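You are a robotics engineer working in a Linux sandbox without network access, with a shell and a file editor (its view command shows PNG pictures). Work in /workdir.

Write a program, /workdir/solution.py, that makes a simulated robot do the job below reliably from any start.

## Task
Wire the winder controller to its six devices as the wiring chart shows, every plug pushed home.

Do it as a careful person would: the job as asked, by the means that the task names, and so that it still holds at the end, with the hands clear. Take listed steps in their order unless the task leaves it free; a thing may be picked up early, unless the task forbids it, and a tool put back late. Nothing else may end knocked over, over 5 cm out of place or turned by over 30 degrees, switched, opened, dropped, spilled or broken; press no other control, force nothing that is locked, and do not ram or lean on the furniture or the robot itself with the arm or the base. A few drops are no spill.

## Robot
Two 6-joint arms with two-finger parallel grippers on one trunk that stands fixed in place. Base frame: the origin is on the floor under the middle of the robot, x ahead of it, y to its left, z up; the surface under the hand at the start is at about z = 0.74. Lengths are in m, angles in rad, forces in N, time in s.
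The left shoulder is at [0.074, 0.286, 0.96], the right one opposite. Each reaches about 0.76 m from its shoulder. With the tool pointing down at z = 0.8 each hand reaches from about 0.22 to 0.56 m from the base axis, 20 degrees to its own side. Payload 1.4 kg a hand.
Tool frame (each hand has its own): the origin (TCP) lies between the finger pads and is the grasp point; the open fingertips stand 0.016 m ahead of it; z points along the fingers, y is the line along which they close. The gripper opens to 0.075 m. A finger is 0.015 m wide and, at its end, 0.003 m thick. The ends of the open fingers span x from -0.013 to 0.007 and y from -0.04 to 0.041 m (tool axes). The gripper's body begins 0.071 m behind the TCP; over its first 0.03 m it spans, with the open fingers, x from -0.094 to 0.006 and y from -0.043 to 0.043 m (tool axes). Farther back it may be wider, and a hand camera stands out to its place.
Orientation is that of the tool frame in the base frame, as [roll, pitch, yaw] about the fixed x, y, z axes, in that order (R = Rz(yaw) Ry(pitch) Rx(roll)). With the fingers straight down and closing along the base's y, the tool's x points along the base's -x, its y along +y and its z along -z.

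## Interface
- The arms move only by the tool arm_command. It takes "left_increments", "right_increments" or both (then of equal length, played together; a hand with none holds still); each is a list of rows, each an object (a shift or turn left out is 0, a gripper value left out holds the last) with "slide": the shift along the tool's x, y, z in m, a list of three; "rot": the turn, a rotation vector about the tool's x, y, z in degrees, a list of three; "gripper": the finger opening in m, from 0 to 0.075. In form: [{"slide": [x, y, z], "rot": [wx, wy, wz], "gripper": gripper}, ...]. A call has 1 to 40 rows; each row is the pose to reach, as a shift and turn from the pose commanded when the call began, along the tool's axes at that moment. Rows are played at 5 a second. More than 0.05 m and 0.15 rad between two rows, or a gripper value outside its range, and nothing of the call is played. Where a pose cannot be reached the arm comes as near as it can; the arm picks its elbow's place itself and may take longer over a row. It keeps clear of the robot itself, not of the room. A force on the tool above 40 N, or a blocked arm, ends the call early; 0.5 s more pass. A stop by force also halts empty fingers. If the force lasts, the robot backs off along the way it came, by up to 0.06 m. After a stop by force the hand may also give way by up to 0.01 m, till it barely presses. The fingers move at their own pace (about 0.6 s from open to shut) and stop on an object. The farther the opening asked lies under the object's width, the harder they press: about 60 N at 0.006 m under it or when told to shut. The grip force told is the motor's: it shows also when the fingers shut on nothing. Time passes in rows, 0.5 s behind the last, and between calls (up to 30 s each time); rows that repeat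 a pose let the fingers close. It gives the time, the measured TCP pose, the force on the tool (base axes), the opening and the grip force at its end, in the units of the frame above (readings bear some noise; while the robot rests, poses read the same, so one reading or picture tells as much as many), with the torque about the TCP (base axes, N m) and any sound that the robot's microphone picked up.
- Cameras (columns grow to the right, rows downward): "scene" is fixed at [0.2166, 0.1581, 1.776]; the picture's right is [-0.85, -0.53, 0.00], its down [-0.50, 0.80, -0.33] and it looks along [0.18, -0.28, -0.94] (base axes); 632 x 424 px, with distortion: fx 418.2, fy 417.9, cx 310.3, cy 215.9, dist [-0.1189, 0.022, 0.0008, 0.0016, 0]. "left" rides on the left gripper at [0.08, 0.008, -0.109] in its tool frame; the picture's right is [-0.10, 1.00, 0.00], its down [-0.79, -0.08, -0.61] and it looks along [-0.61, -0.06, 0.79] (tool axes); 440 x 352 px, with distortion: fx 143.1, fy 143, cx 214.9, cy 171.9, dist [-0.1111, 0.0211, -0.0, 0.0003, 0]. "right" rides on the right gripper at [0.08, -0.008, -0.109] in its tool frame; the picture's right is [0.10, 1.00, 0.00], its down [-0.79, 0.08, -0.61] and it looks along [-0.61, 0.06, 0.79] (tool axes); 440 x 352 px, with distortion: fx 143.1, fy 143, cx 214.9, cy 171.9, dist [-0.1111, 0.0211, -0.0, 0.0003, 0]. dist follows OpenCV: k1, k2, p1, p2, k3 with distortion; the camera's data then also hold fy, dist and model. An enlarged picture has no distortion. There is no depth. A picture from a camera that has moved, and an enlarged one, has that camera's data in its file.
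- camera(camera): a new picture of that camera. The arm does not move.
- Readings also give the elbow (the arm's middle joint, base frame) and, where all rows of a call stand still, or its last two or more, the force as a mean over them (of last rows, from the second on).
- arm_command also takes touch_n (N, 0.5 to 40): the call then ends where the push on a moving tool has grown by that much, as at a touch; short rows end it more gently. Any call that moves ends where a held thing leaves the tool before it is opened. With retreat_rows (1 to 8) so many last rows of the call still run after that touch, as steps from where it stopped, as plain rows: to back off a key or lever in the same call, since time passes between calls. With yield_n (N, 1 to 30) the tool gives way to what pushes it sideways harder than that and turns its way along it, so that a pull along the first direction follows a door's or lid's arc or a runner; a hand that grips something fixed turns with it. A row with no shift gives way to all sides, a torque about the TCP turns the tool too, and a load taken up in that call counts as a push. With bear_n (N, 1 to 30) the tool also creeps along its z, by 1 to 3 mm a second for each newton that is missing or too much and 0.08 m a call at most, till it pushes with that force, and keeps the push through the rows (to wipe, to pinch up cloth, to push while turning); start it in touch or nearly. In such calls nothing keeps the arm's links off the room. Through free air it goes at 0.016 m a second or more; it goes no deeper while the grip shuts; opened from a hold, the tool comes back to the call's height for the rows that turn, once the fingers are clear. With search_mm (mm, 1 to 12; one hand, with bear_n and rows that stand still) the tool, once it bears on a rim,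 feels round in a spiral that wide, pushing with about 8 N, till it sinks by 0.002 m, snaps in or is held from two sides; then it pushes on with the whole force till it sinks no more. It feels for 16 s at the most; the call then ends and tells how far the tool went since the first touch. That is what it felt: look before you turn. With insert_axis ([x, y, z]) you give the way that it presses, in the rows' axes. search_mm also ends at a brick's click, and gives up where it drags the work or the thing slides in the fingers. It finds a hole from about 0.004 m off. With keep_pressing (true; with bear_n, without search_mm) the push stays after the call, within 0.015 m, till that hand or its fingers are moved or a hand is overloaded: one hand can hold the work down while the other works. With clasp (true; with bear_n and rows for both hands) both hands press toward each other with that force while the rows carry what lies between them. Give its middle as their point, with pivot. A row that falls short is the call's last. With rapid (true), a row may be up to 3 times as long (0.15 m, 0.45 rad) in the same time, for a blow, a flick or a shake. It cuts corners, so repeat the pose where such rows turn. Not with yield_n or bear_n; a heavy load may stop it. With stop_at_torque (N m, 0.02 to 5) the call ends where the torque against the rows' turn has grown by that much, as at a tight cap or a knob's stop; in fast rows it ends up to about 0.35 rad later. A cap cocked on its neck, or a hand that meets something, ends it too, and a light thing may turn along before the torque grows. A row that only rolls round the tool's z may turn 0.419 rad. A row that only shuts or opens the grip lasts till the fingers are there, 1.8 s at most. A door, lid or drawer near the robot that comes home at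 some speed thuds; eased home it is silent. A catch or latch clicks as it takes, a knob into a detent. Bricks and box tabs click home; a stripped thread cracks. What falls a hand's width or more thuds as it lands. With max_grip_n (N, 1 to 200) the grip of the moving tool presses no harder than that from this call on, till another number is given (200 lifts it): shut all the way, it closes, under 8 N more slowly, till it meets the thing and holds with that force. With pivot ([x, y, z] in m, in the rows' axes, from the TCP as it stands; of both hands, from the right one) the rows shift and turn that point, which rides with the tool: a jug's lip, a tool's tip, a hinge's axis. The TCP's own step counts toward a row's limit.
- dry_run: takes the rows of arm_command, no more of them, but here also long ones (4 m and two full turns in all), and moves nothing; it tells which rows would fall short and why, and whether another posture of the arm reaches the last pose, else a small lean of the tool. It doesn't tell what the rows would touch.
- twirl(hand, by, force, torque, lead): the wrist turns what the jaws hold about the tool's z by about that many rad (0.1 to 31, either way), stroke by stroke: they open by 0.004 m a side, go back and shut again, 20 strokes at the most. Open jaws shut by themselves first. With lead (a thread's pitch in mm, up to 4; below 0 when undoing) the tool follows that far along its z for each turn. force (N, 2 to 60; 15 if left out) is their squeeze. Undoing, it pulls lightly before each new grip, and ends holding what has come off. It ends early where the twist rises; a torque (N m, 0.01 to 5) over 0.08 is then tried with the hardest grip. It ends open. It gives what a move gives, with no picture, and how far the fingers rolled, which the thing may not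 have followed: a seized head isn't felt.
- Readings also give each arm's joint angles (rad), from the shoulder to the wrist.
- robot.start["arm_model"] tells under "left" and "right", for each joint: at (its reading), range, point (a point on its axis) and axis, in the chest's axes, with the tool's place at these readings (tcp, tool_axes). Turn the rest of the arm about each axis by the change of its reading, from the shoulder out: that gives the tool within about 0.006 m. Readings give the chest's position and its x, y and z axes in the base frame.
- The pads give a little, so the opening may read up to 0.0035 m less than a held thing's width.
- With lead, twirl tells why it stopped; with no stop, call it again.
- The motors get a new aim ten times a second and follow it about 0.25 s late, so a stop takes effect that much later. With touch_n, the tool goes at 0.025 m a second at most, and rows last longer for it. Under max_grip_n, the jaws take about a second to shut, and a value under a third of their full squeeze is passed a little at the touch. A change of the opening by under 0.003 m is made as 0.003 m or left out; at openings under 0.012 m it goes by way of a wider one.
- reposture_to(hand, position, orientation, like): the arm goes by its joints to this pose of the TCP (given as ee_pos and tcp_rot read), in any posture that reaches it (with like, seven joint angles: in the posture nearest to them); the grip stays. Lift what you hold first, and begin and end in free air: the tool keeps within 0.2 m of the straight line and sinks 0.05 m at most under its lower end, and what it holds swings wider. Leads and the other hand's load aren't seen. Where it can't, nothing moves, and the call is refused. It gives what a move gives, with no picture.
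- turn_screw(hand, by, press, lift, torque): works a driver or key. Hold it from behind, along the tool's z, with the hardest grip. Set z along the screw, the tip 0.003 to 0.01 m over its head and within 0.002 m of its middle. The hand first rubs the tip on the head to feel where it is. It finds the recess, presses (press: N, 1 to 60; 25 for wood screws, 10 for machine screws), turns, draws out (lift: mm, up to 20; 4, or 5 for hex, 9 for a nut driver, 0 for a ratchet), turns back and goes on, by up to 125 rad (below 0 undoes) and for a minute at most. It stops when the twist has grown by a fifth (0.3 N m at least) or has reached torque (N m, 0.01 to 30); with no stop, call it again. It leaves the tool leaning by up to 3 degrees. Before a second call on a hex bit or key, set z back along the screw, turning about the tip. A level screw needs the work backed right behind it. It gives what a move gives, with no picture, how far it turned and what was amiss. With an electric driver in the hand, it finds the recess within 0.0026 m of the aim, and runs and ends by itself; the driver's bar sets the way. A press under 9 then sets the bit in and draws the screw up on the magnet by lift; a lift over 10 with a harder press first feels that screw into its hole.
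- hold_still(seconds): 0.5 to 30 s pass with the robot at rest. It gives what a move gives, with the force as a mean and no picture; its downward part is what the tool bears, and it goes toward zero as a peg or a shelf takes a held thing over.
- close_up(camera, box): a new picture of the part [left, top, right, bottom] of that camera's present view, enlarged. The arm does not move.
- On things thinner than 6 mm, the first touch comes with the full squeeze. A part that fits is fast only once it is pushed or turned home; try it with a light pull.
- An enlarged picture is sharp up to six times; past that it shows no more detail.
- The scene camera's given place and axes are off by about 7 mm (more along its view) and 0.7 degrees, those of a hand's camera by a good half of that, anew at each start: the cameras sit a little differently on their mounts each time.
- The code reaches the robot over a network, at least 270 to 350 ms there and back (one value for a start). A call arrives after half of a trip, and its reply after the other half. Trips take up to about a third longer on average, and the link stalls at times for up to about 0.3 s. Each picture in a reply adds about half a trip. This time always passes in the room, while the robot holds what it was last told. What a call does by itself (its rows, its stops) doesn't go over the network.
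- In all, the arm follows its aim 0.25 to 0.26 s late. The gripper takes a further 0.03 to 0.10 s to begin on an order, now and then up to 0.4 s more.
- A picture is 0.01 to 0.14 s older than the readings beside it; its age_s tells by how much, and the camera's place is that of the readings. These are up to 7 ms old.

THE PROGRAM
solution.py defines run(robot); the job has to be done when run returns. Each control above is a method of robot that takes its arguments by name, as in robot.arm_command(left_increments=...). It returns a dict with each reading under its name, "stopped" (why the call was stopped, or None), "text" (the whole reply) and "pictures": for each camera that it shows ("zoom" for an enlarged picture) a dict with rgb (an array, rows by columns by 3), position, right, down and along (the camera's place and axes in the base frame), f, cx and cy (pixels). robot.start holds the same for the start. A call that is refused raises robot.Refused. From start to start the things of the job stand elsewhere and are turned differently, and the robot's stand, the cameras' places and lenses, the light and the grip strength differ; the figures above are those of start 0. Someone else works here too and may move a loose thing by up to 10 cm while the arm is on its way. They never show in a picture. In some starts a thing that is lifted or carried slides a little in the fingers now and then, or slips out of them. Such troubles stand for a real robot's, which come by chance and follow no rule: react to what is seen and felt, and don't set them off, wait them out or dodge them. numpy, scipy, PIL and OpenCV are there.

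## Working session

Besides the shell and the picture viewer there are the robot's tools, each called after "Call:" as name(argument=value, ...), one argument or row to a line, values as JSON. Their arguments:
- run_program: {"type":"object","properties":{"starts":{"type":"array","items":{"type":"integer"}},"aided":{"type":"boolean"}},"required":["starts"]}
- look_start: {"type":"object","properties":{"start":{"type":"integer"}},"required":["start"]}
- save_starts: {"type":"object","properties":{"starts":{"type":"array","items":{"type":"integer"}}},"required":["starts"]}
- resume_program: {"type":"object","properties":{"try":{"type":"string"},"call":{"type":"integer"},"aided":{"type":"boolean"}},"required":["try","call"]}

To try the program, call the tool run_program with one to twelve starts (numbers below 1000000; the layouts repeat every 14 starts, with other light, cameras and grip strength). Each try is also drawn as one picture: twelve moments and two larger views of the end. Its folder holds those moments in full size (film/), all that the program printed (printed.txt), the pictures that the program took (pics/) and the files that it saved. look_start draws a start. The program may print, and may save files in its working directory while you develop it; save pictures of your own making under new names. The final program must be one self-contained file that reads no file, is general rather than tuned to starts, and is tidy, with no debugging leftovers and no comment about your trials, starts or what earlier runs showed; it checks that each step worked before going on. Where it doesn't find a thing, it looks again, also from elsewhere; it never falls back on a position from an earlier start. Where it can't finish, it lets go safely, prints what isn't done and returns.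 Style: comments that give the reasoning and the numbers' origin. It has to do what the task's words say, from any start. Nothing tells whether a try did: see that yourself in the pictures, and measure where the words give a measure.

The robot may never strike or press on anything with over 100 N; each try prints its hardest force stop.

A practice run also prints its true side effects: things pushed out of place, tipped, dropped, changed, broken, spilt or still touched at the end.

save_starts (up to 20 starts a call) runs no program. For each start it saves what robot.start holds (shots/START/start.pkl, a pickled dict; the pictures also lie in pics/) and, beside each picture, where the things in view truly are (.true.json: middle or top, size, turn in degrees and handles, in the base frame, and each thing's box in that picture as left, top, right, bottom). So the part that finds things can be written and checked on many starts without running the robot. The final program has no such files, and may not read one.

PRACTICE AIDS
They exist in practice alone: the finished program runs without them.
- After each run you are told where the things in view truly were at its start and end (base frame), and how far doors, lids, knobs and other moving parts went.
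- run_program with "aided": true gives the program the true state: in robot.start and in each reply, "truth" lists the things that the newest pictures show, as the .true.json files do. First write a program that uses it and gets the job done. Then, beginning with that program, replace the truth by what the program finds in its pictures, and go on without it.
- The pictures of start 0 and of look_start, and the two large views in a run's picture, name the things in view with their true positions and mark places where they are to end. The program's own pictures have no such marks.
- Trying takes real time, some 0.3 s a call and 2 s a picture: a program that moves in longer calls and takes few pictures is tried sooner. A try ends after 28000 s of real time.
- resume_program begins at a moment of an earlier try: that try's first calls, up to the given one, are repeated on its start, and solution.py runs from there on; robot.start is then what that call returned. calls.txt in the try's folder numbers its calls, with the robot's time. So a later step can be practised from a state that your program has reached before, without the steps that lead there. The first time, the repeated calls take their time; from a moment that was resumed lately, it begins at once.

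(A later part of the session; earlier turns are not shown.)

```bash
cd /workdir; ls; ls dev | head -100; wc -l src/*.py; cat dev/build.sh; head -30 solution.py
```

```text
dev
pics
runs
shots
solution.py
src
src_v1
src_v10
src_v11
src_v12
src_v2
src_v3
src_v4
src_v5
src_v6
src_v7
src_v8
src_v9
start0
v
__pycache__
build.sh
calls.py
ck.py
devrun.py
draw.py
exp.py
exp30.py
exp31.py
exp_head.py
final.py
final_A.py
final_B.py
first
full.py
lg.sh
lib0.py
main.py
mont.py
old.py
pv.py
rec.py
rings0.py
showv.py
t1.py
t10.py
t11.py
t12.py
t13.py
t14.py
t15.py
t16.py
t17.py
t18.py
t19.py
t2.py
t20.py
t21.py
t22.py
t23.py
t24.py
t25.py
t26.py
t3.py
t30.py
t31.py
t32.py
t33.py
t34.py
t4.py
t40.py
t41.py
t42.py
t43.py
t44.py
t45.py
t46.py
t47.py
t48.py
t49.py
t5.py
t50.py
t51.py
t52.py
t53.py
t54.py
t55.py
t56.py
t6.py
t60.py
t61.py
t62.py
t63.py
t64.py
t65.py
t66.py
t67.py
t68.py
t69.py
t7.py
t70.py
t71.py
t72.py
t73.py
t74.py
t75.py
t76.py
t77.py
t78.py
t79.py
t8.py
t80.py
t81.py
t82.py
t84.py
t85.py
t86.py
t87.py
t88.py
t89.py
   259 src/10_base.py
   209 src/20_arm.py
    96 src/30_rings.py
   103 src/35_cell.py
   231 src/40_plugs.py
    70 src/45_cords.py
   137 src/47_chart.py
   228 src/50_space.py
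   276 src/60_bench.py
   327 src/70_hands.py
   267 src/80_job.py
   175 src/90_run.py
  2378 total
#!/bin/sh
cd /workdir; python - <<'PY'
import glob
parts=[open(f).read().strip('\n') for f in sorted(glob.glob('src/*.py'))]
s='\n\n\n'.join(parts)+'\n'
open('dev/main.py','w').write(s)
open('dev/final.py','w').write(''.join(l for l in s.splitlines(True) if not l.rstrip().endswith('# dbg')))
PY
import sys
sys.path.insert(0,'/workdir/dev')
from devrun import *
import main,io,contextlib
def run(robot):
    robot=rec.Rec(robot); J=Job(robot); J.survey()
    devices=[(row,k) for row in ("left","right") for k in range(3)]; labels={n:[] for n in devices}
    for view,name in itertools.product(J.cell.views,devices):
        if norm(view.eye-J.socket(name)[:3,3])<0.4 and (text:=device_label(view,J.socket(name))): labels[name].append(text)
    C=inverse(J.cell.row_frame('controller'))
    for k,(v,place) in enumerate(J.chart_views()):
        m=match_chart(list(chart_readings(v,place)),labels)
        print(k,v.arm.side if hasattr(v,'arm') else 'scene',len(chart_bars(v,place)),np.round(carry(C,place),3),m and (m[0]==WIRING,np.round((C@m[1])[:3,3],3)))
        if k>=8: break
```

```bash
cd /workdir; cp dev/final_B.py solution.py; cat src/10_base.py src/20_arm.py
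```

```text
"""Wires the winder controller to its six devices as the wiring chart shows.

1. Both hand cameras look at the three rows of sockets. The rings printed round them give the sockets' places,
   and also calibrate the arms, whose readings are off by some degrees.
2. The chart is read: each row's colour, and its device's name, which is compared with the labels on the devices.
3. Lead by lead, pictures from above show the loose plugs and the cords, and the lead, hand and grasp with the most
   room are chosen. The lead is hoisted clear by one plug and laid down on top of the others, so that its second
   plug can be taken too. Before each push the hand's camera sees pin and hole together; a snap tells that it is home.
4. Every socket is looked at. A plug that stands out is pushed again, and one that is missing is plugged in anew.

Lengths are in m, angles in rad and forces in N unless said otherwise. Poses are 4 x 4 matrices in the base frame.
"""
import functools
import itertools
import sys, traceback  # dbg
import math
from collections import Counter, namedtuple

import cv2
import numpy as np
from scipy.ndimage import map_coordinates
from scipy.optimize import linear_sum_assignment
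from scipy.sparse.csgraph import dijkstra, minimum_spanning_tree
from scipy.spatial.distance import cdist
from scipy.spatial.transform import Rotation

rad = math.radians
AHEAD, ACROSS, UP = np.eye(3)

# ---- Sizes of the parts (m), measured in enlarged pictures -------------------------------
BENCH_Z = 0.74
SOCKET_Z = 0.782                                   # all sockets are level, 42 mm over the bench
# The three rows of sockets: how many, how far apart, and the radius of the ring printed round each.
ROW_COUNT = {"controller": 6, "left": 3, "right": 3}
ROW_PITCH = {"controller": 0.06, "left": 0.09, "right": 0.09}
RING_RADIUS = {"controller": 0.0132, "left": 0.0177, "right": 0.0177}
# A plug along its axis, from its middle: cone, coloured barrel, nut, pin.
TAIL, BARREL_REAR, BARREL_FRONT, NUT_FRONT, PIN_TIP = -0.028, -0.018, 0.008, 0.016, 0.028
CORD_RADIUS, CONE_RADII, BARREL_RADIUS, NUT_RADIUS, PIN_RADIUS = 0.0022, (0.0035, 0.006), 0.008, 0.0087, 0.0049
LEAD_SPAN = 0.466                                  # between the middles of a taut lead's plugs
LYING_Z = BENCH_Z + 0.0083                         # axis of a plug that lies on its nut's flat
# Sections of a finger in the tool frame: z, front x, rear x, thickness.
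FINGER = np.array([[16, -6, 4, 3], [4, -15, 6, 5], [-10, -28, 7, 9], [-35, -51, 7, 25], [-50, -80, 7, 33],
                   [-62, -94, 7, 38]]) / 1000
APEX_SPREAD = 0.0034                               # the fingers' apexes are this much farther apart than the opening
FULL_OPEN = 0.075


class Trouble(Exception):
    """A step did not work; the message says which."""


class Caught(Trouble):
    """A lead holds the hand back."""


# ---- Geometry: these work on single vectors and 4 x 4 poses, and on arrays of them -----------
def norm(v):
    return np.linalg.norm(v, axis=-1)


def unit(v):
    return v / norm(v)[..., None]


def dot(a, b):
    return (a * b).sum(-1)


def apply(rotation, v):
    return (rotation @ np.asarray(v)[..., None])[..., 0]


def turn(axis, angle=1.0):
    """Rotation matrix for a turn about the axis by its length times the angle."""
    vector = np.asarray(angle, float)[..., None] * axis
    return Rotation.from_rotvec(vector.reshape(-1, 3)).as_matrix().reshape(*vector.shape, 3)


def turn_vector(matrix):
    return Rotation.from_matrix(matrix).as_rotvec()


def wrap(angle):
    return (angle + math.pi) % (2 * math.pi) - math.pi


def level(heading):
    return np.stack([np.cos(heading), np.sin(heading), np.zeros_like(heading)], -1)


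def flat(v):
    return v * [1, 1, 0]


def heading_of(v):
    return np.arctan2(v[..., 1], v[..., 0])


def angle_about(axis, a, b):
    """The turn about the axis that brings a in line with b."""
    return np.arctan2(dot(axis, np.cross(a, b)), dot(a, b) - dot(a, axis) * dot(b, axis))


def pose(rotation, position):
    t = np.zeros(np.broadcast_shapes(np.shape(rotation)[:-2], np.shape(position)[:-1]) + (4, 4))
    t[..., :3, :3], t[..., :3, 3], t[..., 3, 3] = rotation, position, 1
    return t


def inverse(t):
    back = np.swapaxes(t[..., :3, :3], -1, -2)
    return pose(back, -apply(back, t[..., :3, 3]))


def carry(t, points):
    return apply(t[..., :3, :3], points) + t[..., :3, 3]


def shifted(t, shift):
    return pose(t[..., :3, :3], t[..., :3, 3] + shift)


def between(a, b, share):
    rotation = turn(turn_vector(b[:3, :3] @ a[:3, :3].T), share) @ a[:3, :3]
    return pose(rotation, a[:3, 3] + np.multiply.outer(share, b[:3, 3] - a[:3, 3]))


def gap(a, b):
    """Distance and angle between two poses."""
    return norm(a[:3, 3] - b[:3, 3]), norm(turn_vector(a[:3, :3] @ b[:3, :3].T))


def frame(middle, axis):
    """The frame of a plug or socket: x along its axis, y level."""
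    across = unit(np.cross(UP, axis))
    return pose(np.stack([axis, across, np.cross(axis, across)], -1), middle)


def corners(low, high):
    return np.array(list(itertools.product(*zip(low, high))), float)


def tool_axes(heading, tilt):
    """Fingers down and tilted forward along the heading, the camera behind them."""
    return turn(UP, heading) @ turn(ACROSS, math.pi - np.asarray(tilt))


def fit_numbers(misfits, numbers, rounds=8):
    """Gauss-Newton on misfits that are 1 at their usual size; those beyond 2 count less and less."""
    for k in range(rounds):
        now = misfits(numbers)
        slopes = np.column_stack([misfits(numbers + 1e-6 * change) - now for change in np.eye(len(numbers))]) / 1e-6
        weight = (1 + (now / 2) ** 2) ** (-0.5 if k else 0.0)
        numbers = numbers - np.linalg.solve((slopes.T * weight) @ slopes + np.eye(len(numbers)), (slopes.T * weight) @ now)
    return numbers


class Chain:
    """An arm's kinematics: a base turn, three parallel pitch joints and two wrist joints that cross."""
    JOINTS = [0, 1, 3, 4, 5, 6]                    # the third of the seven readings is a dummy

    def __init__(self, start, side):
        model = start["arm_model"][side]
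        chest = pose(np.array(start["chest axes"]).T, start["chest position"])
        self.zero, self.limits, point, axis = (np.array(model[key])[self.JOINTS]
                                               for key in ("at", "range", "point", "axis"))
        self.point, self.axis = carry(chest, point), unit(apply(chest[:3, :3], axis))
        self.tool = chest @ pose(Rotation.from_matrix(np.array(model["tool_axes"]).T).as_matrix(), model["tcp"])
        self.wrist = self.point[4] + self.axis[4] * dot(self.point[5] - self.point[4], self.axis[4])
        self.wrist_in_tool = carry(inverse(self.tool), self.wrist)

    def forward(self, joints):
        rotations = turn(self.axis, joints - self.zero)
        links = pose(rotations, self.point - apply(rotations, self.point))
        tool = self.tool
        for k in range(5, -1, -1):
            tool = links[..., k, :, :] @ tool
        return tool

    def levers(self, joints):
        """How far (m) the hand's weight, 0.1 m up the gripper, hangs out from each joint's axis."""
        heights = carry(self.forward(joints[..., None, :] + 1e-4 * np.eye(7, 6)), [-0.04, 0.0, -0.1])[..., 2]
        return (heights[..., :6] - heights[..., 6:]) / 1e-4

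    def solve(self, tool):
        """Joint angles for a tool pose, and the elbow's bend (below 0: out of reach)."""
        axis, point, pitch = self.axis, self.point, self.axis[1]
        wrist = carry(tool, self.wrist_in_tool)
        base = angle_about(axis[0], self.wrist - point[0], wrist - point[0])
        undo = turn(axis[0], -base)
        rest = undo @ tool[..., :3, :3] @ self.tool[:3, :3].T
        # The wrist's swing alone takes the last axis out of the arm's plane.
        swing = np.arcsin(np.clip(dot(pitch, rest @ axis[5]), -1, 1)) - math.asin(pitch @ axis[5])
        swing = swing * np.sign(np.linalg.det([pitch, axis[4], axis[5]]))
        swung = turn(axis[4], swing)
        total = angle_about(pitch, swung @ axis[5], rest @ axis[5])
        pitched = turn(pitch, total)
        spin = angle_about(axis[5], axis[4], np.swapaxes(pitched @ swung, -1, -2) @ rest @ axis[4])
        # Upper arm and forearm make a triangle with the line from the shoulder to the fourth joint.
        line = apply(undo, wrist - point[0]) + point[0] - pitched @ (self.wrist - point[3]) - point[1]
        upper, fore = point[2] - point[1], point[3] - point[2]
        cosine = (dot(line, line) - upper @ upper - fore @ fore) / (2 * norm(upper) * norm(fore))
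        bend = np.arccos(np.clip(cosine, -1, 1))
        elbow = bend - angle_about(pitch, upper, fore)
        shoulder = angle_about(pitch, upper + turn(pitch, elbow) @ fore, line)
        joints = self.zero + np.stack([base, shoulder, elbow, wrap(total - shoulder - elbow), swing, spin], -1)
        joints[..., 5] = wrap(joints[..., 5])
        return joints, np.where(cosine < 1, bend, 1 - cosine)


class View:
    """A picture, with the camera's pose (axes: right, down, along) in the base frame."""

    def __init__(self, picture):
        self.rgb = picture["rgb"].astype(np.float32)
        self.f = picture["f"]
        self.centre = np.array([picture["cx"], picture["cy"]])
        self.dist = np.array(picture.get("dist", np.zeros(5)), float)
        axes = np.column_stack([picture[key] for key in ("right", "down", "along")])
        self.camera = pose(Rotation.from_matrix(axes).as_matrix(), picture["position"])

    @property
    def eye(self):
        return self.camera[:3, 3]

    def project(self, points):
        local = (np.asarray(points) - self.eye) @ self.camera[:3, :3]
        slope = local[..., :2] / np.maximum(local[..., 2:], 1e-3)
        square = (slope ** 2).sum(-1, keepdims=True)
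        return self.centre + self.f * slope * (1 + self.dist[0] * square + self.dist[1] * square ** 2)

    def rays(self, pixels):
        """Lines of sight in the camera's own axes (for enlarged pictures, which have no distortion)."""
        slope = (np.asarray(pixels, float) - self.centre) / self.f
        return unit(np.concatenate([slope, np.ones_like(slope[..., :1])], -1))

    def on_level(self, pixels, height):
        rays = self.rays(pixels) @ self.camera[:3, :3].T
        return self.eye + rays * (height - self.eye[2]) / np.minimum(rays[..., 2:], -1e-3)

    def inside(self, pixels, margin=0):
        size = np.array(self.rgb.shape[1::-1])
        return ((pixels >= margin) & (pixels <= size - 1 - margin)).all(-1)

    def pixel_size(self, point):
        """Off the camera's axis things are drawn larger, by the cosine one way and by its square the other."""
        sight = point - self.eye
        return norm(sight) * np.abs(unit(sight) @ self.camera[:3, 2]) ** 1.5 / self.f


def sample(image, pixels):
    """Bilinear values of a grey or colour image."""
    where = [pixels[..., 1], pixels[..., 0]]
    if image.ndim == 2:
        return map_coordinates(image, where, order=1, mode="nearest")
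    return np.stack([sample(image[..., k], pixels) for k in range(image.shape[2])], -1)


# ---- The arms ----------------------------------------------------------------------------
# How far (rad) friction lets each motor trail its command, from slow strokes to and fro.
JOINT_LAG = np.array([0.004, 0.013, 0.010, 0.008, 0.008, 0.008])
# The joints' stiffness (N m a rad): the torque told in a push, over how far each then trails its command.
STIFFNESS = np.array([80, 80, 80, 15, 10, 10])
# How far a joint trails its motor, from pictures of the same pose; gravity takes up the play of the others.
GEAR_PLAY = np.array([0.0025, 0.0005, 0.0, 0.0, 0.0015, 0.001])
# What the readings miss, with its usual size and spread: each joint's offset (rad) and sag (rad per m of lever),
# then the turn (rad) and shift (m) of the shoulder's seat, and of the camera's.
USUAL_ERROR = np.r_[np.zeros(6), 0, 0.028, 0.025, 0.08, 0.08, 0, 0, -0.02, 0, np.zeros(9)]
ERROR_SPREAD = np.r_[0.01, 0.012, 0.02, 0.04, 0.04, 0.06, 1e-3, 0.015, 0.03, 0.035, 0.08, 1e-3,
                     0.007, 0.007, 1e-3, 0.01, 0.01, 0.006, [0.005] * 3, [0.004] * 3]


def finger_sections(opening):
    """Corners of the fingers' sections in the tool frame: finger, section, corner, xyz."""
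    return np.array([[[[x, side * (opening / 2 + y), z] for x in (front, rear) for y in (0, thick)]
                      for z, front, rear, thick in FINGER] for side in (1, -1)])


def finger_apexes(opening):
    """The corners of the two fingertips that the hand camera sees."""
    return np.array([[FINGER[0, 2], side * (opening + APEX_SPREAD) / 2, FINGER[0, 0]] for side in (1, -1)])


class Arm:
    """One arm. Poses given to it and by it are true ones: the readings with the calibration applied."""

    def __init__(self, robot, side):
        self.robot, self.side = robot, side
        self.sign = 1 if side == "left" else -1
        self.chain = Chain(robot.start, side)
        self.note(robot.start)
        self.take_error(USUAL_ERROR)
        self.lens = View(robot.start["pictures"][side])
        self.mount = inverse(self.reading) @ self.lens.camera
        self.command = self.reading.copy()         # rows count from the commanded pose, so it is tracked
        self.going = np.zeros(6)                   # which way each joint moved last, -1 to 1
        # Raised beside the trunk, the hand is out of the other's way.
        self.rest = pose(tool_axes(self.sign * rad(30), 0.0), [0.25, self.sign * 0.46, 1.0])
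        # Each call costs nearly a second, so rows (command, opening) wait till a reading or a picture is needed.
        self.waiting, self.aim = [], None
        self.parked, self.heard, self.hitch = False, "", None

    def take_error(self, error):
        self.error, self.offsets, self.sag = error, error[:6], error[6:12]
        shoulder = self.chain.point[0]
        self.base_error = pose(turn(error[12:15]), shoulder - turn(error[12:15]) @ shoulder + error[15:18])
        self.mount_error = pose(turn(error[18:21]), error[21:])

    def note(self, reply):
        side = self.side
        self.reply = reply
        self.reading = pose(Rotation.from_euler("xyz", reply[side + "_tcp_rot"]).as_matrix(), reply[side + "_ee_pos"])
        self.joints = np.array(reply[side + "_joint angles"])[Chain.JOINTS]
        self.force = np.array(reply[side + "_wrist_force"])
        self.width = reply[side + "_gripper_width"]

    def nudge(self, joints, change):
        """What a small change of the joint angles does to a pose in the base frame."""
        return self.chain.forward(joints + change) @ inverse(self.chain.forward(joints))

    def corrected(self, stated, joints, going, levers):
        return self.base_error @ self.nudge(joints, self.offsets - GEAR_PLAY * going - self.sag * levers) @ stated

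    @property
    def tool(self):
        return self.corrected(self.reading, self.joints, self.going, self.chain.levers(self.joints))

    @property
    def camera_in_tool(self):
        return self.mount @ self.mount_error

    def solve(self, tool):
        """The motors' angles for a true pose."""
        joints = self.chain.solve(inverse(self.base_error) @ tool)[0] - self.offsets
        return joints + self.sag * self.chain.levers(joints + self.sag * self.chain.levers(joints))

    def reached(self, joints):
        """The true pose for the motors' angles."""
        return self.base_error @ self.chain.forward(joints + self.offsets - self.sag * self.chain.levers(joints))

    def room(self, tool):
        """How far (rad) the tightest joint is from its limit at a true pose; below 0: no reach."""
        joints, bend = self.chain.solve(inverse(self.base_error) @ tool)
        low, high = self.chain.limits.T + self.offsets
        # An elbow that is nearly straight cannot push along the arm, so it counts as a limit too.
        return np.minimum(np.minimum(joints - low, high - joints).min(-1), bend - 0.25)

    def winding(self, joints, point, force):
        """How far the motors must aim past these angles for a point of the tool to push with a force.

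        A command that merely lies beyond the touch would tip the soft wrist by half a degree a newton.
        """
        places = carry(self.chain.forward(joints[..., None, :] + 1e-5 * np.eye(7, 6)), point)
        return dot(places[..., :6, :] - places[..., 6:, :], force[..., None, :]) / 1e-5 / STIFFNESS

    @property
    def end(self):
        """Where the hand will be once the waiting rows are played."""
        return self.reached(self.aim) if self.waiting else self.tool

    @property
    def last_command(self):
        return self.waiting[-1][0] if self.waiting else self.command

    def path(self, tools, step, by_joints=False):
        """The motors' angles, a row each, through true poses on straight lines or by the joints."""
        rows = []
        for start, goal in zip([self.end, *tools], tools):
            distance, angle = gap(start, goal)
            count = max(1, math.ceil(max(distance / step, angle / 0.125)))
            rows.append(np.linspace(self.solve(start), self.solve(goal), count + 1)[1:] if by_joints
                        else self.solve(between(start, goal, np.arange(1, count + 1) / count)))
        return np.concatenate(rows)

    def add(self, path, opening=None, winding=0.0):
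        """Adds a path to the waiting rows, leading each joint by its friction's lag and its play."""
        self.parked, self.aim = False, self.solve(self.end)
        for aim, more in zip(path, np.broadcast_to(winding, path.shape)):
            change, self.aim = aim - self.aim, aim
            # A joint that is to move by 3 mrad or more must be led by the whole lag.
            self.going = np.clip(self.going + change / 0.0015, -1, 1)
            command = self.chain.forward(np.clip(aim + self.going * (JOINT_LAG + GEAR_PLAY) + more, *self.chain.limits.T))
            distance, angle = gap(self.last_command, command)
            # A row may be 0.05 m and 0.15 rad. Big joints that go faster than that set the arm swinging.
            count = max(1, math.ceil(max(distance / 0.049, angle / 0.147, np.abs(change[:3]).max() / 0.15)))
            self.waiting += [(row, opening) for row in between(self.last_command, command, np.arange(1, count + 1) / count)]

    def follow(self, tools, opening=None, step=0.03):
        self.add(self.path(tools, step), opening)

    def grip(self, opening):
        """A row that only works the fingers lasts till they are there."""
        self.aim = self.solve(self.end)
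        self.waiting.append((self.last_command, opening))

    def play(self):
        """Plays the waiting rows, 40 to a call; tells whether all of them were played."""
        waiting, self.waiting, self.heard = self.waiting, [], ""
        for first in range(0, len(waiting), 40):
            rows = []
            for command, opening in waiting[first:first + 40]:
                step = inverse(self.command) @ command
                rows.append({"slide": step[:3, 3].tolist(), "rot": np.degrees(turn_vector(step[:3, :3])).tolist(),
                             **({} if opening is None else {"gripper": opening})})
            self.note(self.robot.arm_command(**{self.side + "_increments": rows}))
            self.command = command
            self.heard += str(self.reply.get("heard", ""))
            self.hitch = (self.reply["stopped"]
                          or next((self.reply[key] for key in self.reply if "out of reach" in key), None))
            if self.hitch:                         # the robot's command is then where the hand has got to
                self.going, self.command = np.zeros(6), self.reading.copy()
                return False
        return True

    def arrive(self):
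        """Plays rows that are to end in free air."""
        if self.waiting and not self.play():
            raise Trouble(f"the {self.side} hand was stopped on its way: {self.hitch}")

    def take_bearings(self, share=1.0):
        """In free air the command is the reading plus the lag. Taking it so makes up for what the motors sag."""
        self.command = self.nudge(self.joints, share * self.going * JOINT_LAG) @ self.reading

    def look(self, point, zoom):
        """An enlarged picture round a point given in the base frame."""
        self.arrive()
        self.lens.camera = self.tool @ self.camera_in_tool
        size = np.array(self.lens.rgb.shape[1::-1], float)
        half = size / zoom / 2
        middle = np.clip(self.lens.project(point), half, size - half)
        for _ in range(5):
            reply = self.robot.close_up(camera=self.side, box=[float(v) for v in (*(middle - half), *(middle + half))])
            view, before = View(reply["pictures"]["zoom"]), self.reading
            self.reading = view.camera @ inverse(self.mount)
            # An arm at rest creeps by 2 mm at the most. One that still swings is some degrees off its readings.
            if gap(before, self.reading)[0] < 0.0025:
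                break
        view.arm, view.width = self, self.width
        view.state = view.camera, self.joints, self.going, self.chain.levers(self.joints)
        self.place(view)
        self.take_bearings(0.75)                   # by now the joints have crept up by a quarter of their lag
        return view

    def place(self, view):
        """Gives a view of this arm the camera's and the tool's true poses, by the present calibration."""
        view.camera = self.corrected(*view.state) @ self.mount_error
        view.tool = view.camera @ inverse(self.camera_in_tool)

    def viewpoint(self, point, heading, slant, distance, most=60):
        """A tool pose that has the point in the part of the picture that the fingers leave free.

        The camera looks at it along the heading, slanted from the vertical. The free part reaches from
        19 degrees behind the fingers' direction to 33 ahead of it. Other headings and slants are tried in turn.
        """
        options = [(abs(swing) + abs(more) + abs(ahead - 12) / 2, swing, more, ahead)
                   for swing in range(-60, 61, 15) for more in (-10, 0, 10, 20) for ahead in (2, 12, 20)
                   if abs(swing) <= most]
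        for _, swing, more, ahead in sorted(options):
            way, angle = heading + rad(swing), slant + rad(more)
            eye = point + distance * (math.cos(angle) * UP - math.sin(angle) * level(way))
            axes = tool_axes(way, angle - rad(ahead))
            tool = pose(axes, eye - axes @ self.mount[:3, 3])
            if self.room(tool) > 0.1 and tool[2, 3] > BENCH_Z + 0.125:
                return tool
        return None
```

```bash
cd /workdir; cat src/47_chart.py src/50_space.py
```

```text
# ---- The wiring chart ----------------------------------------------------------------------
# A row of the chart gives a controller socket (1 to 6 from the top), a bar in the lead's colour and a device's
# name. The names are not spelt out here: each is compared with the labels on the devices, which have the same type.
LABEL_MIDDLE, LABEL_SIZE = (0.032, 0.0, 0.027), (0.064, 0.042)     # the card on a device, from its socket
# The chart leans back behind the controller, up to 0.15 m to either side. Its bars end at its middle.
CHART_MIDDLE = 0.19, 0.0, 0.15                     # from the controller's sockets
CHART_RANGE = corners((-0.12, -0.34, -0.12), (0.12, 0.36, 0.12))       # round that, where it may stand
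CHART_EXTENT = corners((-0.09, -0.22, -0.12), (0.09, 0.22, 0.12))      # round its true middle
CHART_UPWARD = unit(UP + AHEAD / 2)                # along its sheet
CHART_FOOT_Z = BENCH_Z + 0.109                     # the height of its lowest row


def text_line(grey):
    """The text on a patch of paper, set in one line of a standard size, and its length in letter heights."""
    ink = 1 - grey / np.percentile(grey, 85)
    for axis in (0, 1):                            # rules and edges run right across the patch; letters do not
        ink = np.maximum(ink - np.percentile(ink, 2, axis, keepdims=True), 0).astype(np.float32)
    ink = np.maximum(ink - 0.15 * np.percentile(ink, 99), 0)
    amount = np.percentile(ink, 90, 1)             # a short line counts as much as a long one
    bands = np.flatnonzero(np.diff(np.r_[0, amount > 0.4 * amount.max(), 0])).reshape(-1, 2)
    parts = []
    for top, bottom in bands:
        if bottom - top > 0.6 * np.diff(bands).max():
            amount = ink[top:bottom].mean(0)
            first, last = np.flatnonzero(amount > 0.3 * amount.max())[[0, -1]]
            word = ink[top:bottom, first:last + 1]
            parts += [np.zeros((16, 7), np.float32), cv2.resize(word, (1 + 16 * word.shape[1] // len(word), 16))]
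    line = np.hstack(parts[1:]) if parts else ink
    return cv2.GaussianBlur(cv2.resize(line, (160, 16), interpolation=cv2.INTER_AREA), (0, 0), 1.5), line.shape[1] / 16


def text_likeness(first, second):
    """Up to 1 for two lines of text: their correlation, less their difference in length."""
    correlation = np.nan_to_num(cv2.matchTemplate(first[0], second[0][:, 3:-3], cv2.TM_CCOEFF_NORMED)).max()
    return correlation - abs(math.log(first[1] / second[1])) / 2


def device_label(view, socket):
    """The text on a device, which reads from the robot's side; None unless the view shows the whole card."""
    step = 0.0004
    size = [round(side / step) for side in LABEL_SIZE]
    down, right = np.mgrid[-0.028:0.028:step, -0.039:0.039:step][..., None]
    rightward = socket[:3, 0] * np.sign(-socket[1, 0])
    pixels = view.project(carry(socket, LABEL_MIDDLE) + right * rightward + down * np.cross(rightward, UP))
    if pick_pixels(view, masks_of(view)["fingers"], pixels[25:-25, 25:-25], outside=True).any():
        return None
    grey = sample(view.rgb.min(2), pixels)
    paper = cv2.morphologyEx(grey, cv2.MORPH_CLOSE, np.ones((15, 15)))
    left, top = cv2.minMaxLoc(cv2.matchTemplate(paper, np.ones(size[::-1], np.float32), cv2.TM_CCORR))[3]
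    return text_line(grey[top + 8:top + size[1] - 8, left + 5:left + size[0] - 5])


def colour_bar(view, colour, place):
    """The ends of the largest long bar of a colour near a place that has paper all round it, left one first; else None."""
    masks, rightward = masks_of(view), view.project(place - 0.01 * ACROSS) - view.project(place)
    mask = cv2.morphologyEx((masks[colour] & hull_mask(view, [place + CHART_RANGE])).astype(np.uint8),
                            cv2.MORPH_OPEN, np.ones((2, 2)))
    pieces = sorted(cv2.findContours(mask, cv2.RETR_EXTERNAL, cv2.CHAIN_APPROX_SIMPLE)[0], key=cv2.contourArea)[-6:]
    # Its lettering may cut a bar in two.
    hulls = [cv2.convexHull(np.concatenate(pair)) for pair in itertools.combinations_with_replacement(pieces, 2)]
    for hull in sorted(hulls, key=cv2.contourArea, reverse=True):
        bar = cv2.fillConvexPoly(0 * mask, hull, 1)
        rim = cv2.dilate(bar, np.ones((7, 7))) > cv2.dilate(bar, np.ones((5, 5)))
        if (bar.sum() > 60 and mask[bar > 0].mean() > 0.45 and masks["grey"][rim].mean() > 0.6
                and view.inside(hull, 1).all()):
            pixels = np.argwhere(bar)[:, ::-1]
            spread, axes = np.linalg.eigh(np.cov(pixels.T))
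            if spread[1] > 6 * spread[0]:
                half = axes[:, 1] * math.sqrt(3 * spread[1]) * np.sign(axes[:, 1] @ rightward)
                return pixels.mean(0) + [-half, half]
    return None


def chart_bars(view, place):
    """The bars that a view shows of the chart, which stands near a place: colour -> its ends."""
    return {colour: ends for colour in HUES if (ends := colour_bar(view, colour, place)) is not None}


def chart_middle(view, place):
    """A better guess than this place, in the leaning plane through it. Any bar tells how far to the side
    the chart stands; only all of them together tell the height of its middle."""
    ends = [ends[1] for ends in chart_bars(view, place).values()]
    if not ends:
        return place
    sight, normal = apply(view.camera[:3, :3], view.rays(np.median(ends, 0))), np.cross(ACROSS, CHART_UPWARD)
    seen = view.eye + sight * dot(place - view.eye, normal) / dot(sight, normal)
    return seen if len(ends) == len(HUES) else place + (seen - place) * ACROSS


def chart_readings(view, place):
    """Ways to read a view of the chart: the rows' colours, their names, and the frame of the lowest bar's end.

    The white bar does not stand out from the paper. It is in the row that leaves the others evenly spaced.
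    """
    bars, downward = chart_bars(view, place), view.project(place - 0.01 * CHART_UPWARD) - view.project(place)
    if len(bars) < len(HUES):
        return
    across = np.mean([ends[1] - ends[0] for ends in bars.values()], 0) @ [[0, 1], [-1, 0]]
    order = sorted(bars, key=lambda colour: bars[colour].mean(0) @ across * (across @ downward))
    pixels = np.concatenate([bars[colour] for colour in order])
    # In bar lengths and rows, a name stands from 1.04 to 1.92 and is under 0.8 high.
    strip = np.stack(np.meshgrid(np.linspace(1.04, 1.92, 234), np.linspace(-0.4, 0.4, 48)), -1)
    for white in range(6):
        colours = [*order[:white], "white", *order[white:]]
        ends = np.array([[(end, colours.index(colour)) for colour in order for end in (0, 1)]], float)
        squared = cv2.findHomography(ends, pixels)[0]
        # With the gap in a wrong row, some bar is a quarter of a row off or more.
        if (squared is not None
                and np.abs(cv2.perspectiveTransform(pixels[None], np.linalg.inv(squared)) - ends).max() < 0.1):
            names = [text_line(sample(view.rgb[..., 1], cv2.perspectiveTransform(strip + (0, row), squared)))
                     for row in range(6)]
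            left, right = view.on_level(cv2.perspectiveTransform(np.array([[[0.0, 5], [1, 5]]]), squared)[0], CHART_FOOT_Z)
            yield colours, names, frame(right, unit(np.cross(left - right, UP)))


def match_chart(readings, labels):
    """The wiring that fits best (colour -> its two sockets) and the chart's frame, if that leaves no doubt.

    labels: socket name -> that device's text, from one view or more.
    """
    best, devices = (-math.inf, None), list(labels)
    for colours, names, chart in readings if all(labels.values()) else []:
        likeness = np.array([[max(text_likeness(name, text) for text in labels[device]) for device in devices]
                             for name in names])
        matched = linear_sum_assignment(likeness, maximize=True)[1]
        likeness = likeness[:, matched]
        own = np.diag(likeness)
        # Each name must be like its label, and no two may fit nearly as well the other way round.
        margin = (own + own[:, None] - likeness - likeness.T + np.eye(6)).min()
        print("chart", colours, np.round(own, 2), round(margin, 2)) if own.sum() > max(best[0], 2) else None  # dbg
        wiring = {colour: (("controller", row), devices[device])
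                  for row, (colour, device) in enumerate(zip(colours, matched))}
        best = max(best, (own.sum(), (wiring, chart) if own.min() > 0.3 and margin > 0.45 else None),
                   key=lambda item: item[0])
    return best[1]


# ---- Room to move, and ways to hold a plug -------------------------------------------------
def hand_points(arm, opening):
    """Points on the outside of a hand, in its tool frame: fingers, body, wrist, and the camera on its stick."""
    sections = finger_sections(opening)
    fingers = np.linspace(sections[:, :-1], sections[:, 1:], 3, endpoint=False)
    body = list(itertools.product(np.linspace(-0.094, 0.006, 6), (-0.043, 0, 0.043), (-0.071, -0.1)))
    wrist = [(0.04 * math.cos(angle) - 0.044, 0.04 * math.sin(angle), z) for angle in CIRCLE[::6] for z in (-0.13, -0.17)]
    camera = arm.mount[:3, 3] + corners([-0.012] * 3, [0.012] * 3)
    stick = np.linspace([0.0, 0.0, -0.112], arm.mount[:3, 3], 5)
    return np.concatenate([np.reshape(part, (-1, 3)) for part in (fingers, sections[:, -1], body, wrist, camera, stick)])


def hand_boxes(arm, opening):
    """The same hand as boxes, the gap between its fingers included, to hold against thin things."""
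    steps = np.linspace(FINGER[0, 0], FINGER[-1, 0], 8)
    front, rear, thick = (np.interp(-(steps[1:] + steps[:-1]) / 2, -FINGER[:, 0], FINGER[:, k]) for k in (1, 2, 3))
    side = opening / 2 + thick
    boxes = [*zip(zip(front, -side, steps[1:]), zip(rear, side, steps[:-1])),
             ((-0.094, -0.043, -0.17), (0.006, 0.043, steps[-1])),
             (arm.mount[:3, 3] - (0.08, 0.012, 0.012), arm.mount[:3, 3] + 0.012)]
    return Boxes([(np.eye(4), low, high) for low, high in boxes])


class Boxes:
    """Obstacles, each a frame with a box's low and high corner in it."""

    def __init__(self, boxes):
        self.boxes = boxes

    def clearance(self, tools, points, margins=0.0):
        """For each pose, the least distance from the points that ride with it to any box; 50 mm at the most."""
        world = carry(tools[..., None, :, :], points)
        least = np.full(world.shape[:-2], 0.05)
        for where, low, high in self.boxes if world.size else []:
            local = (world - where[:3, 3]) @ where[:3, :3]
            beyond = np.maximum(low - local, local - high)
            deepest = np.maximum(np.maximum(beyond[..., 0], beyond[..., 1]), beyond[..., 2])
            if deepest.min() < 0.05:
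                least = np.minimum(least, (np.where(deepest > 0, norm(np.maximum(beyond, 0)), deepest) - margins).min(-1))
        return least

    def solids(self):
        return [carry(where, corners(low, high)) for where, low, high in self.boxes]


def furniture(cell):
    """The controller, the chart behind it and the devices, measured in pictures squared up to their faces."""
    floor, boxes = BENCH_Z - SOCKET_Z, []
    if cell.chart is not None:
        boxes.append((cell.chart, (-0.03, -0.18, BENCH_Z - CHART_FOOT_Z), (0.25, 0.245, 0.28)))
    elif "controller" in cell.rows:                # wherever it may stand
        boxes.append((cell.row_frame("controller"), (0.05, -0.4, floor), (0.4, 0.4, 0.35)))
    for row in cell.rows:
        if row == "controller":
            boxes += [(cell.row_frame(row), (0, -0.188, floor), (0.066, 0.188, 0.055)),
                      (cell.row_frame(row), (0, -0.215, floor), (0.066, 0.215, floor + 0.003))]
        else:
            for socket in cell.sockets(row):
                boxes += [(socket, (0, -0.027, floor), (0.09, 0.027, 0.027)),
                          (socket, (-0.002, -0.039, floor), (0.1, 0.039, floor + 0.007))]
    return boxes


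# The trunk overhangs the bench's near edge. The robot stops a hand whose place, as read, comes into these boxes
# (sounded out with dry_run): the trunk's plate and the shoulders' seats. A hand on its way gives them a wide berth.
TRUNK = Boxes([(np.eye(4), (-0.2, -0.46, 0.795), (0.164, 0.46, 0.865)),
               *((np.eye(4), (-0.2, y - 0.06, 0.82), (0.174, y + 0.06, 0.89)) for y in (-0.286, 0.286))])
BERTH = np.eye(4), (-0.2, -0.46, 0.77), (0.185, 0.46, 0.89)
PLUG_BOX = (TAIL + 0.004, -0.008, -0.008), (PIN_TIP - 0.002, 0.008, 0.008)
PLUG_POINTS = surface([TAIL, BARREL_REAR, NUT_FRONT, PIN_TIP], [0.0035, 0.008, 0.0087, 0.005], CIRCLE[::12])
PAD_MIDDLE = -0.009                                # the pads lie on the barrel's rear two thirds


def rolled(angle):
    return pose(turn(AHEAD, angle), np.zeros(3))


def back_by(distance):
    return pose(np.eye(3), np.multiply.outer(-np.asarray(distance), AHEAD))


def seat(socket):
    """The frame of a plug that is home: its nut bears on the face."""
    return socket @ back_by(NUT_FRONT)


class Grasp:
    """A way to take a lying plug. The hand is tilted along the plug, and may be rolled round it to get past a
    wall, or be turned off its line (the closing fingers square it up), or face it from the pin's side."""

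    def __init__(self, tilt, roll, swing, flipped):
        self.tilt, self.roll, self.swing, self.flipped = rad(tilt), rad(roll), rad(swing), flipped
        self.opening = 2 * (BARREL_RADIUS / math.cos(self.swing) + 0.012 * math.tan(abs(self.swing)) + 0.0045)
        self.narrow = 2 * BARREL_RADIUS + 0.002
        # How far the tips can reach past the plug's axis with the lower one 1 mm off the bench.
        self.depth = ((LYING_Z - BENCH_Z - 0.001 - (self.opening / 2 + 0.002) * math.sin(abs(self.roll)))
                      / math.cos(self.roll))
        axes = tool_axes(0.0, self.tilt)
        front, rear = (apply(axes, FINGER[:3, [k, 3, 0]] * [1, 0, 1]) for k in (1, 2))
        height = rear[0, 2] + self.depth
        front = np.r_[rear[:1], front]
        middle = sum(np.interp(height, edge[:, 2], edge[:, 0]) for edge in (front, rear)) / 2
        hold = pose(turn(UP, math.pi * flipped), np.zeros(3)) @ pose(axes, [-middle, 0, -height])
        self.hold = back_by(-PAD_MIDDLE) @ hold                                  # the tool in the held plug's frame
        askew = pose(turn(UP, self.swing), np.zeros(3)) @ rolled(self.roll)
        self.take = back_by(-PAD_MIDDLE) @ askew @ hold
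        self.way = askew[:3, 2]                                                  # the hand comes from there
        self.cost = abs(roll) / 12 + (swing / 12) ** 2 + max(0.0, 0.005 - self.depth) / 0.001


class CordGrasp:
    """A way to take a lying cord with the fingertips. Turned well off its line and tilted backward,
    the hand gets at a cord beside the trunk; the closing fingers kink the cord into line."""
    depth = LYING_Z - BENCH_Z

    def __init__(self, tilt, swing, flipped):
        self.tilt, self.roll, self.swing, self.flipped = rad(tilt), 0.0, rad(swing), flipped
        self.narrow = 2 * ((CORD_RADIUS + 0.0045) / math.cos(self.swing) + 0.006 * math.tan(abs(self.swing)))
        self.opening = max(self.narrow, 0.025)
        axes = tool_axes(math.pi * flipped, self.tilt)
        lowest = axes @ [FINGER[0, 1 if tilt < 0 else 2], 0, FINGER[0, 0]]
        self.hold = pose(axes, -lowest - self.depth * UP)
        self.take = pose(turn(UP, self.swing), np.zeros(3)) @ self.hold
        self.way = -self.take[:3, 2] if tilt < 0 else UP
        self.cost = 2 + (swing / 25) ** 2


GRASPS = [grasp for options in itertools.product((5, 15, 22, 29, 35, 40), (-22, -15, -8, 0, 8, 15, 22),
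                                                 (-24, -12, 0, 12, 24), (False, True))
          if (grasp := Grasp(*options)).depth > 0.0015]
# Tilted backward by 28 degrees, the gripper's body is still 20 mm off the bench.
CORD_GRASPS = [CordGrasp(tilt, swing, flipped) for flipped in (False, True)
               for tilt, swing in ((0, 0), (10, 0), *((-28, side * swing) for side in (1, -1) for swing in (35, 50, 62)))]
HOVER = 0.04 * UP
HANG_BEHIND = 0.03                                 # a hoisted cord curves back this far before it hangs straight
DRAG = 0.05                                        # pulled along for its own length, a plug trails straight behind its cord
LEAD_IN = 0.045                                    # the straight run up to a socket


def shortfall(value, least, enough, soft=False):
    """A cost: 0 with enough, rising to 4 at the least that will do; under that prohibitive, or if soft 1 more for 5 mm."""
    under = 4 + (least - value) / 0.005 if soft else 100.0
    return np.where(value < least, under, 4 * np.clip((enough - value) / (enough - least), 0, 1) ** 2)


def reach_cost(arm, *tools):
    return shortfall(np.min([arm.room(tool) for tool in tools], 0), 0.04, 0.3)


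def hovering(plug, grasp):
    """The tool's pose before it goes down to take something."""
    return plug @ shifted(grasp.take, norm(HOVER) * grasp.way)


def take_costs(arm, plug, grasps, fixed, loose, raised, bold=False):
    """The cost of each grasp for a lying plug, among fixed boxes, loose plugs and the points of raised cords.

    A bold hand may press those cords out of its way.
    """
    tools = plug @ [grasp.take for grasp in grasps]
    costs = reach_cost(arm, tools, shifted(tools, norm(HOVER) * apply(plug[:3, :3], [grasp.way for grasp in grasps])))
    costs += [grasp.cost for grasp in grasps]
    raised = raised[norm(raised - plug[:3, 3]) < 0.19]
    # What lies over the plug would be lifted with it.
    over = Boxes([(plug, (BARREL_REAR - 0.005, -BARREL_RADIUS, -0.01), (PIN_TIP, BARREL_RADIUS, 0.1))])
    costs += shortfall(over.clearance(np.eye(4), raised), 0.002, 0.012, bold) * (1 + bold)
    for opening in {grasp.opening for grasp in grasps}:
        which = (costs < 50) & [grasp.opening == opening for grasp in grasps]
        points = hand_points(arm, opening)
        # Only the fingertips are placed by sight; the rest of the hand may be off by 3 degrees round them.
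        costs[which] += shortfall(fixed.clearance(tools[which], points, 0.05 * norm(points)), -0.001, 0.008)
        if plug[0, 3] < BERTH[2][0] + 0.17 and which.any():
            costs[which] += shortfall(TRUNK.clearance(arm.chain.forward(arm.solve(tools[which])), points), -0.002, 0.015)
        # Other plugs give way, and so does an arch by a few millimetres.
        costs[which] += np.minimum(shortfall(loose.clearance(tools[which], points), -0.002, 0.005), 12)
        costs[which] += 2 * shortfall(hand_boxes(arm, opening).clearance(inverse(tools[which]), raised),
                                      -0.003, 0.012, bold)
    return costs


def push_cost(arm, socket, hold, fixed, rolls=np.radians(np.arange(-35, 36, 5.0))):
    """The least cost of pushing a plug home that is held so, and the roll round the socket that gives it."""
    rolls = np.atleast_1d(rolls)
    before, home = (seat(socket) @ back_by(distance) @ rolled(rolls) @ hold for distance in (LEAD_IN, 0.0))
    costs = reach_cost(arm, before, home) + np.abs(rolls) / rad(20)
    joints = arm.solve(home)
    aims = joints + arm.winding(joints, inverse(hold)[:3, 3], 25 * socket[:3, 0])
    low, high = arm.chain.limits.T
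    costs += shortfall(np.minimum(aims - low, high - aims).min(-1), -0.1, 0.1)
    costs += shortfall(fixed.clearance(home, hand_points(arm, 2 * BARREL_RADIUS)), 0.004, 0.013)
    # Far from the shoulder, its friction lets the hand rise and sink by jerks.
    costs += shortfall(-norm(flat(socket[:3, 3] - arm.chain.point[0])), -0.7, -0.45) * 2
    return costs.min(), rolls[costs.argmin()]


def hoisted(arm, tool, over, length, clear=0.05):
    """Poses that let so much of a lead hang clear over places on the bench.

    For a short length the tool keeps its axes. Higher up the arm gets only with the hand stretched out
    (the more so, the higher), and within about 0.25 to 0.5 m of its shoulder.
    """
    height = BENCH_Z + clear + length
    if length < 0.3:
        return pose(tool[..., :3, :3], flat(over) + height * UP)
    tilt, farthest = (np.interp(height, (1.26, 1.38), ends) for ends in ((rad(80), rad(100)), (0.53, 0.45)))
    out = flat(over - arm.chain.point[0])
    place = flat(arm.chain.point[0]) + unit(out) * np.clip(norm(out) + HANG_BEHIND, 0.26, farthest)[..., None]
    return pose(tool_axes(heading_of(out), tilt), place + height * UP)


def dragged(home, spots):
    """Where a lead's loose plug ends up that touches down on a spot while the other is taken home."""
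    out = flat(spots - home[:3, 3])
    return spots - unit(out) * np.maximum(norm(out) - LEAD_SPAN, 0)[..., None]


def eased(arm, tools):
    """The poses, leaned away from the shoulder and lowered as little as the arm needs; and the cost."""
    lean, drop = np.array(list(itertools.product(np.radians(np.arange(0, 76, 15)), np.arange(0, 0.13, 0.04)))).T
    tools = tools[..., None, :, :]
    out = unit(flat(tools[..., :3, 3] - arm.chain.point[0]))
    options = pose(turn(np.cross(out, UP) * lean[:, None]) @ tools[..., :3, :3], tools[..., :3, 3] - drop[:, None] * UP)
    costs = (lean / rad(60) + drop / 0.02 + 100 * (arm.room(options) < 0.08)
             + 100 * ((options[..., 2, 3] < BENCH_Z + 0.06) & (drop > 0)))
    best = costs.argmin(-1)[..., None, None, None]
    return np.take_along_axis(options, best, -3)[..., 0, :, :], costs.min(-1)
```

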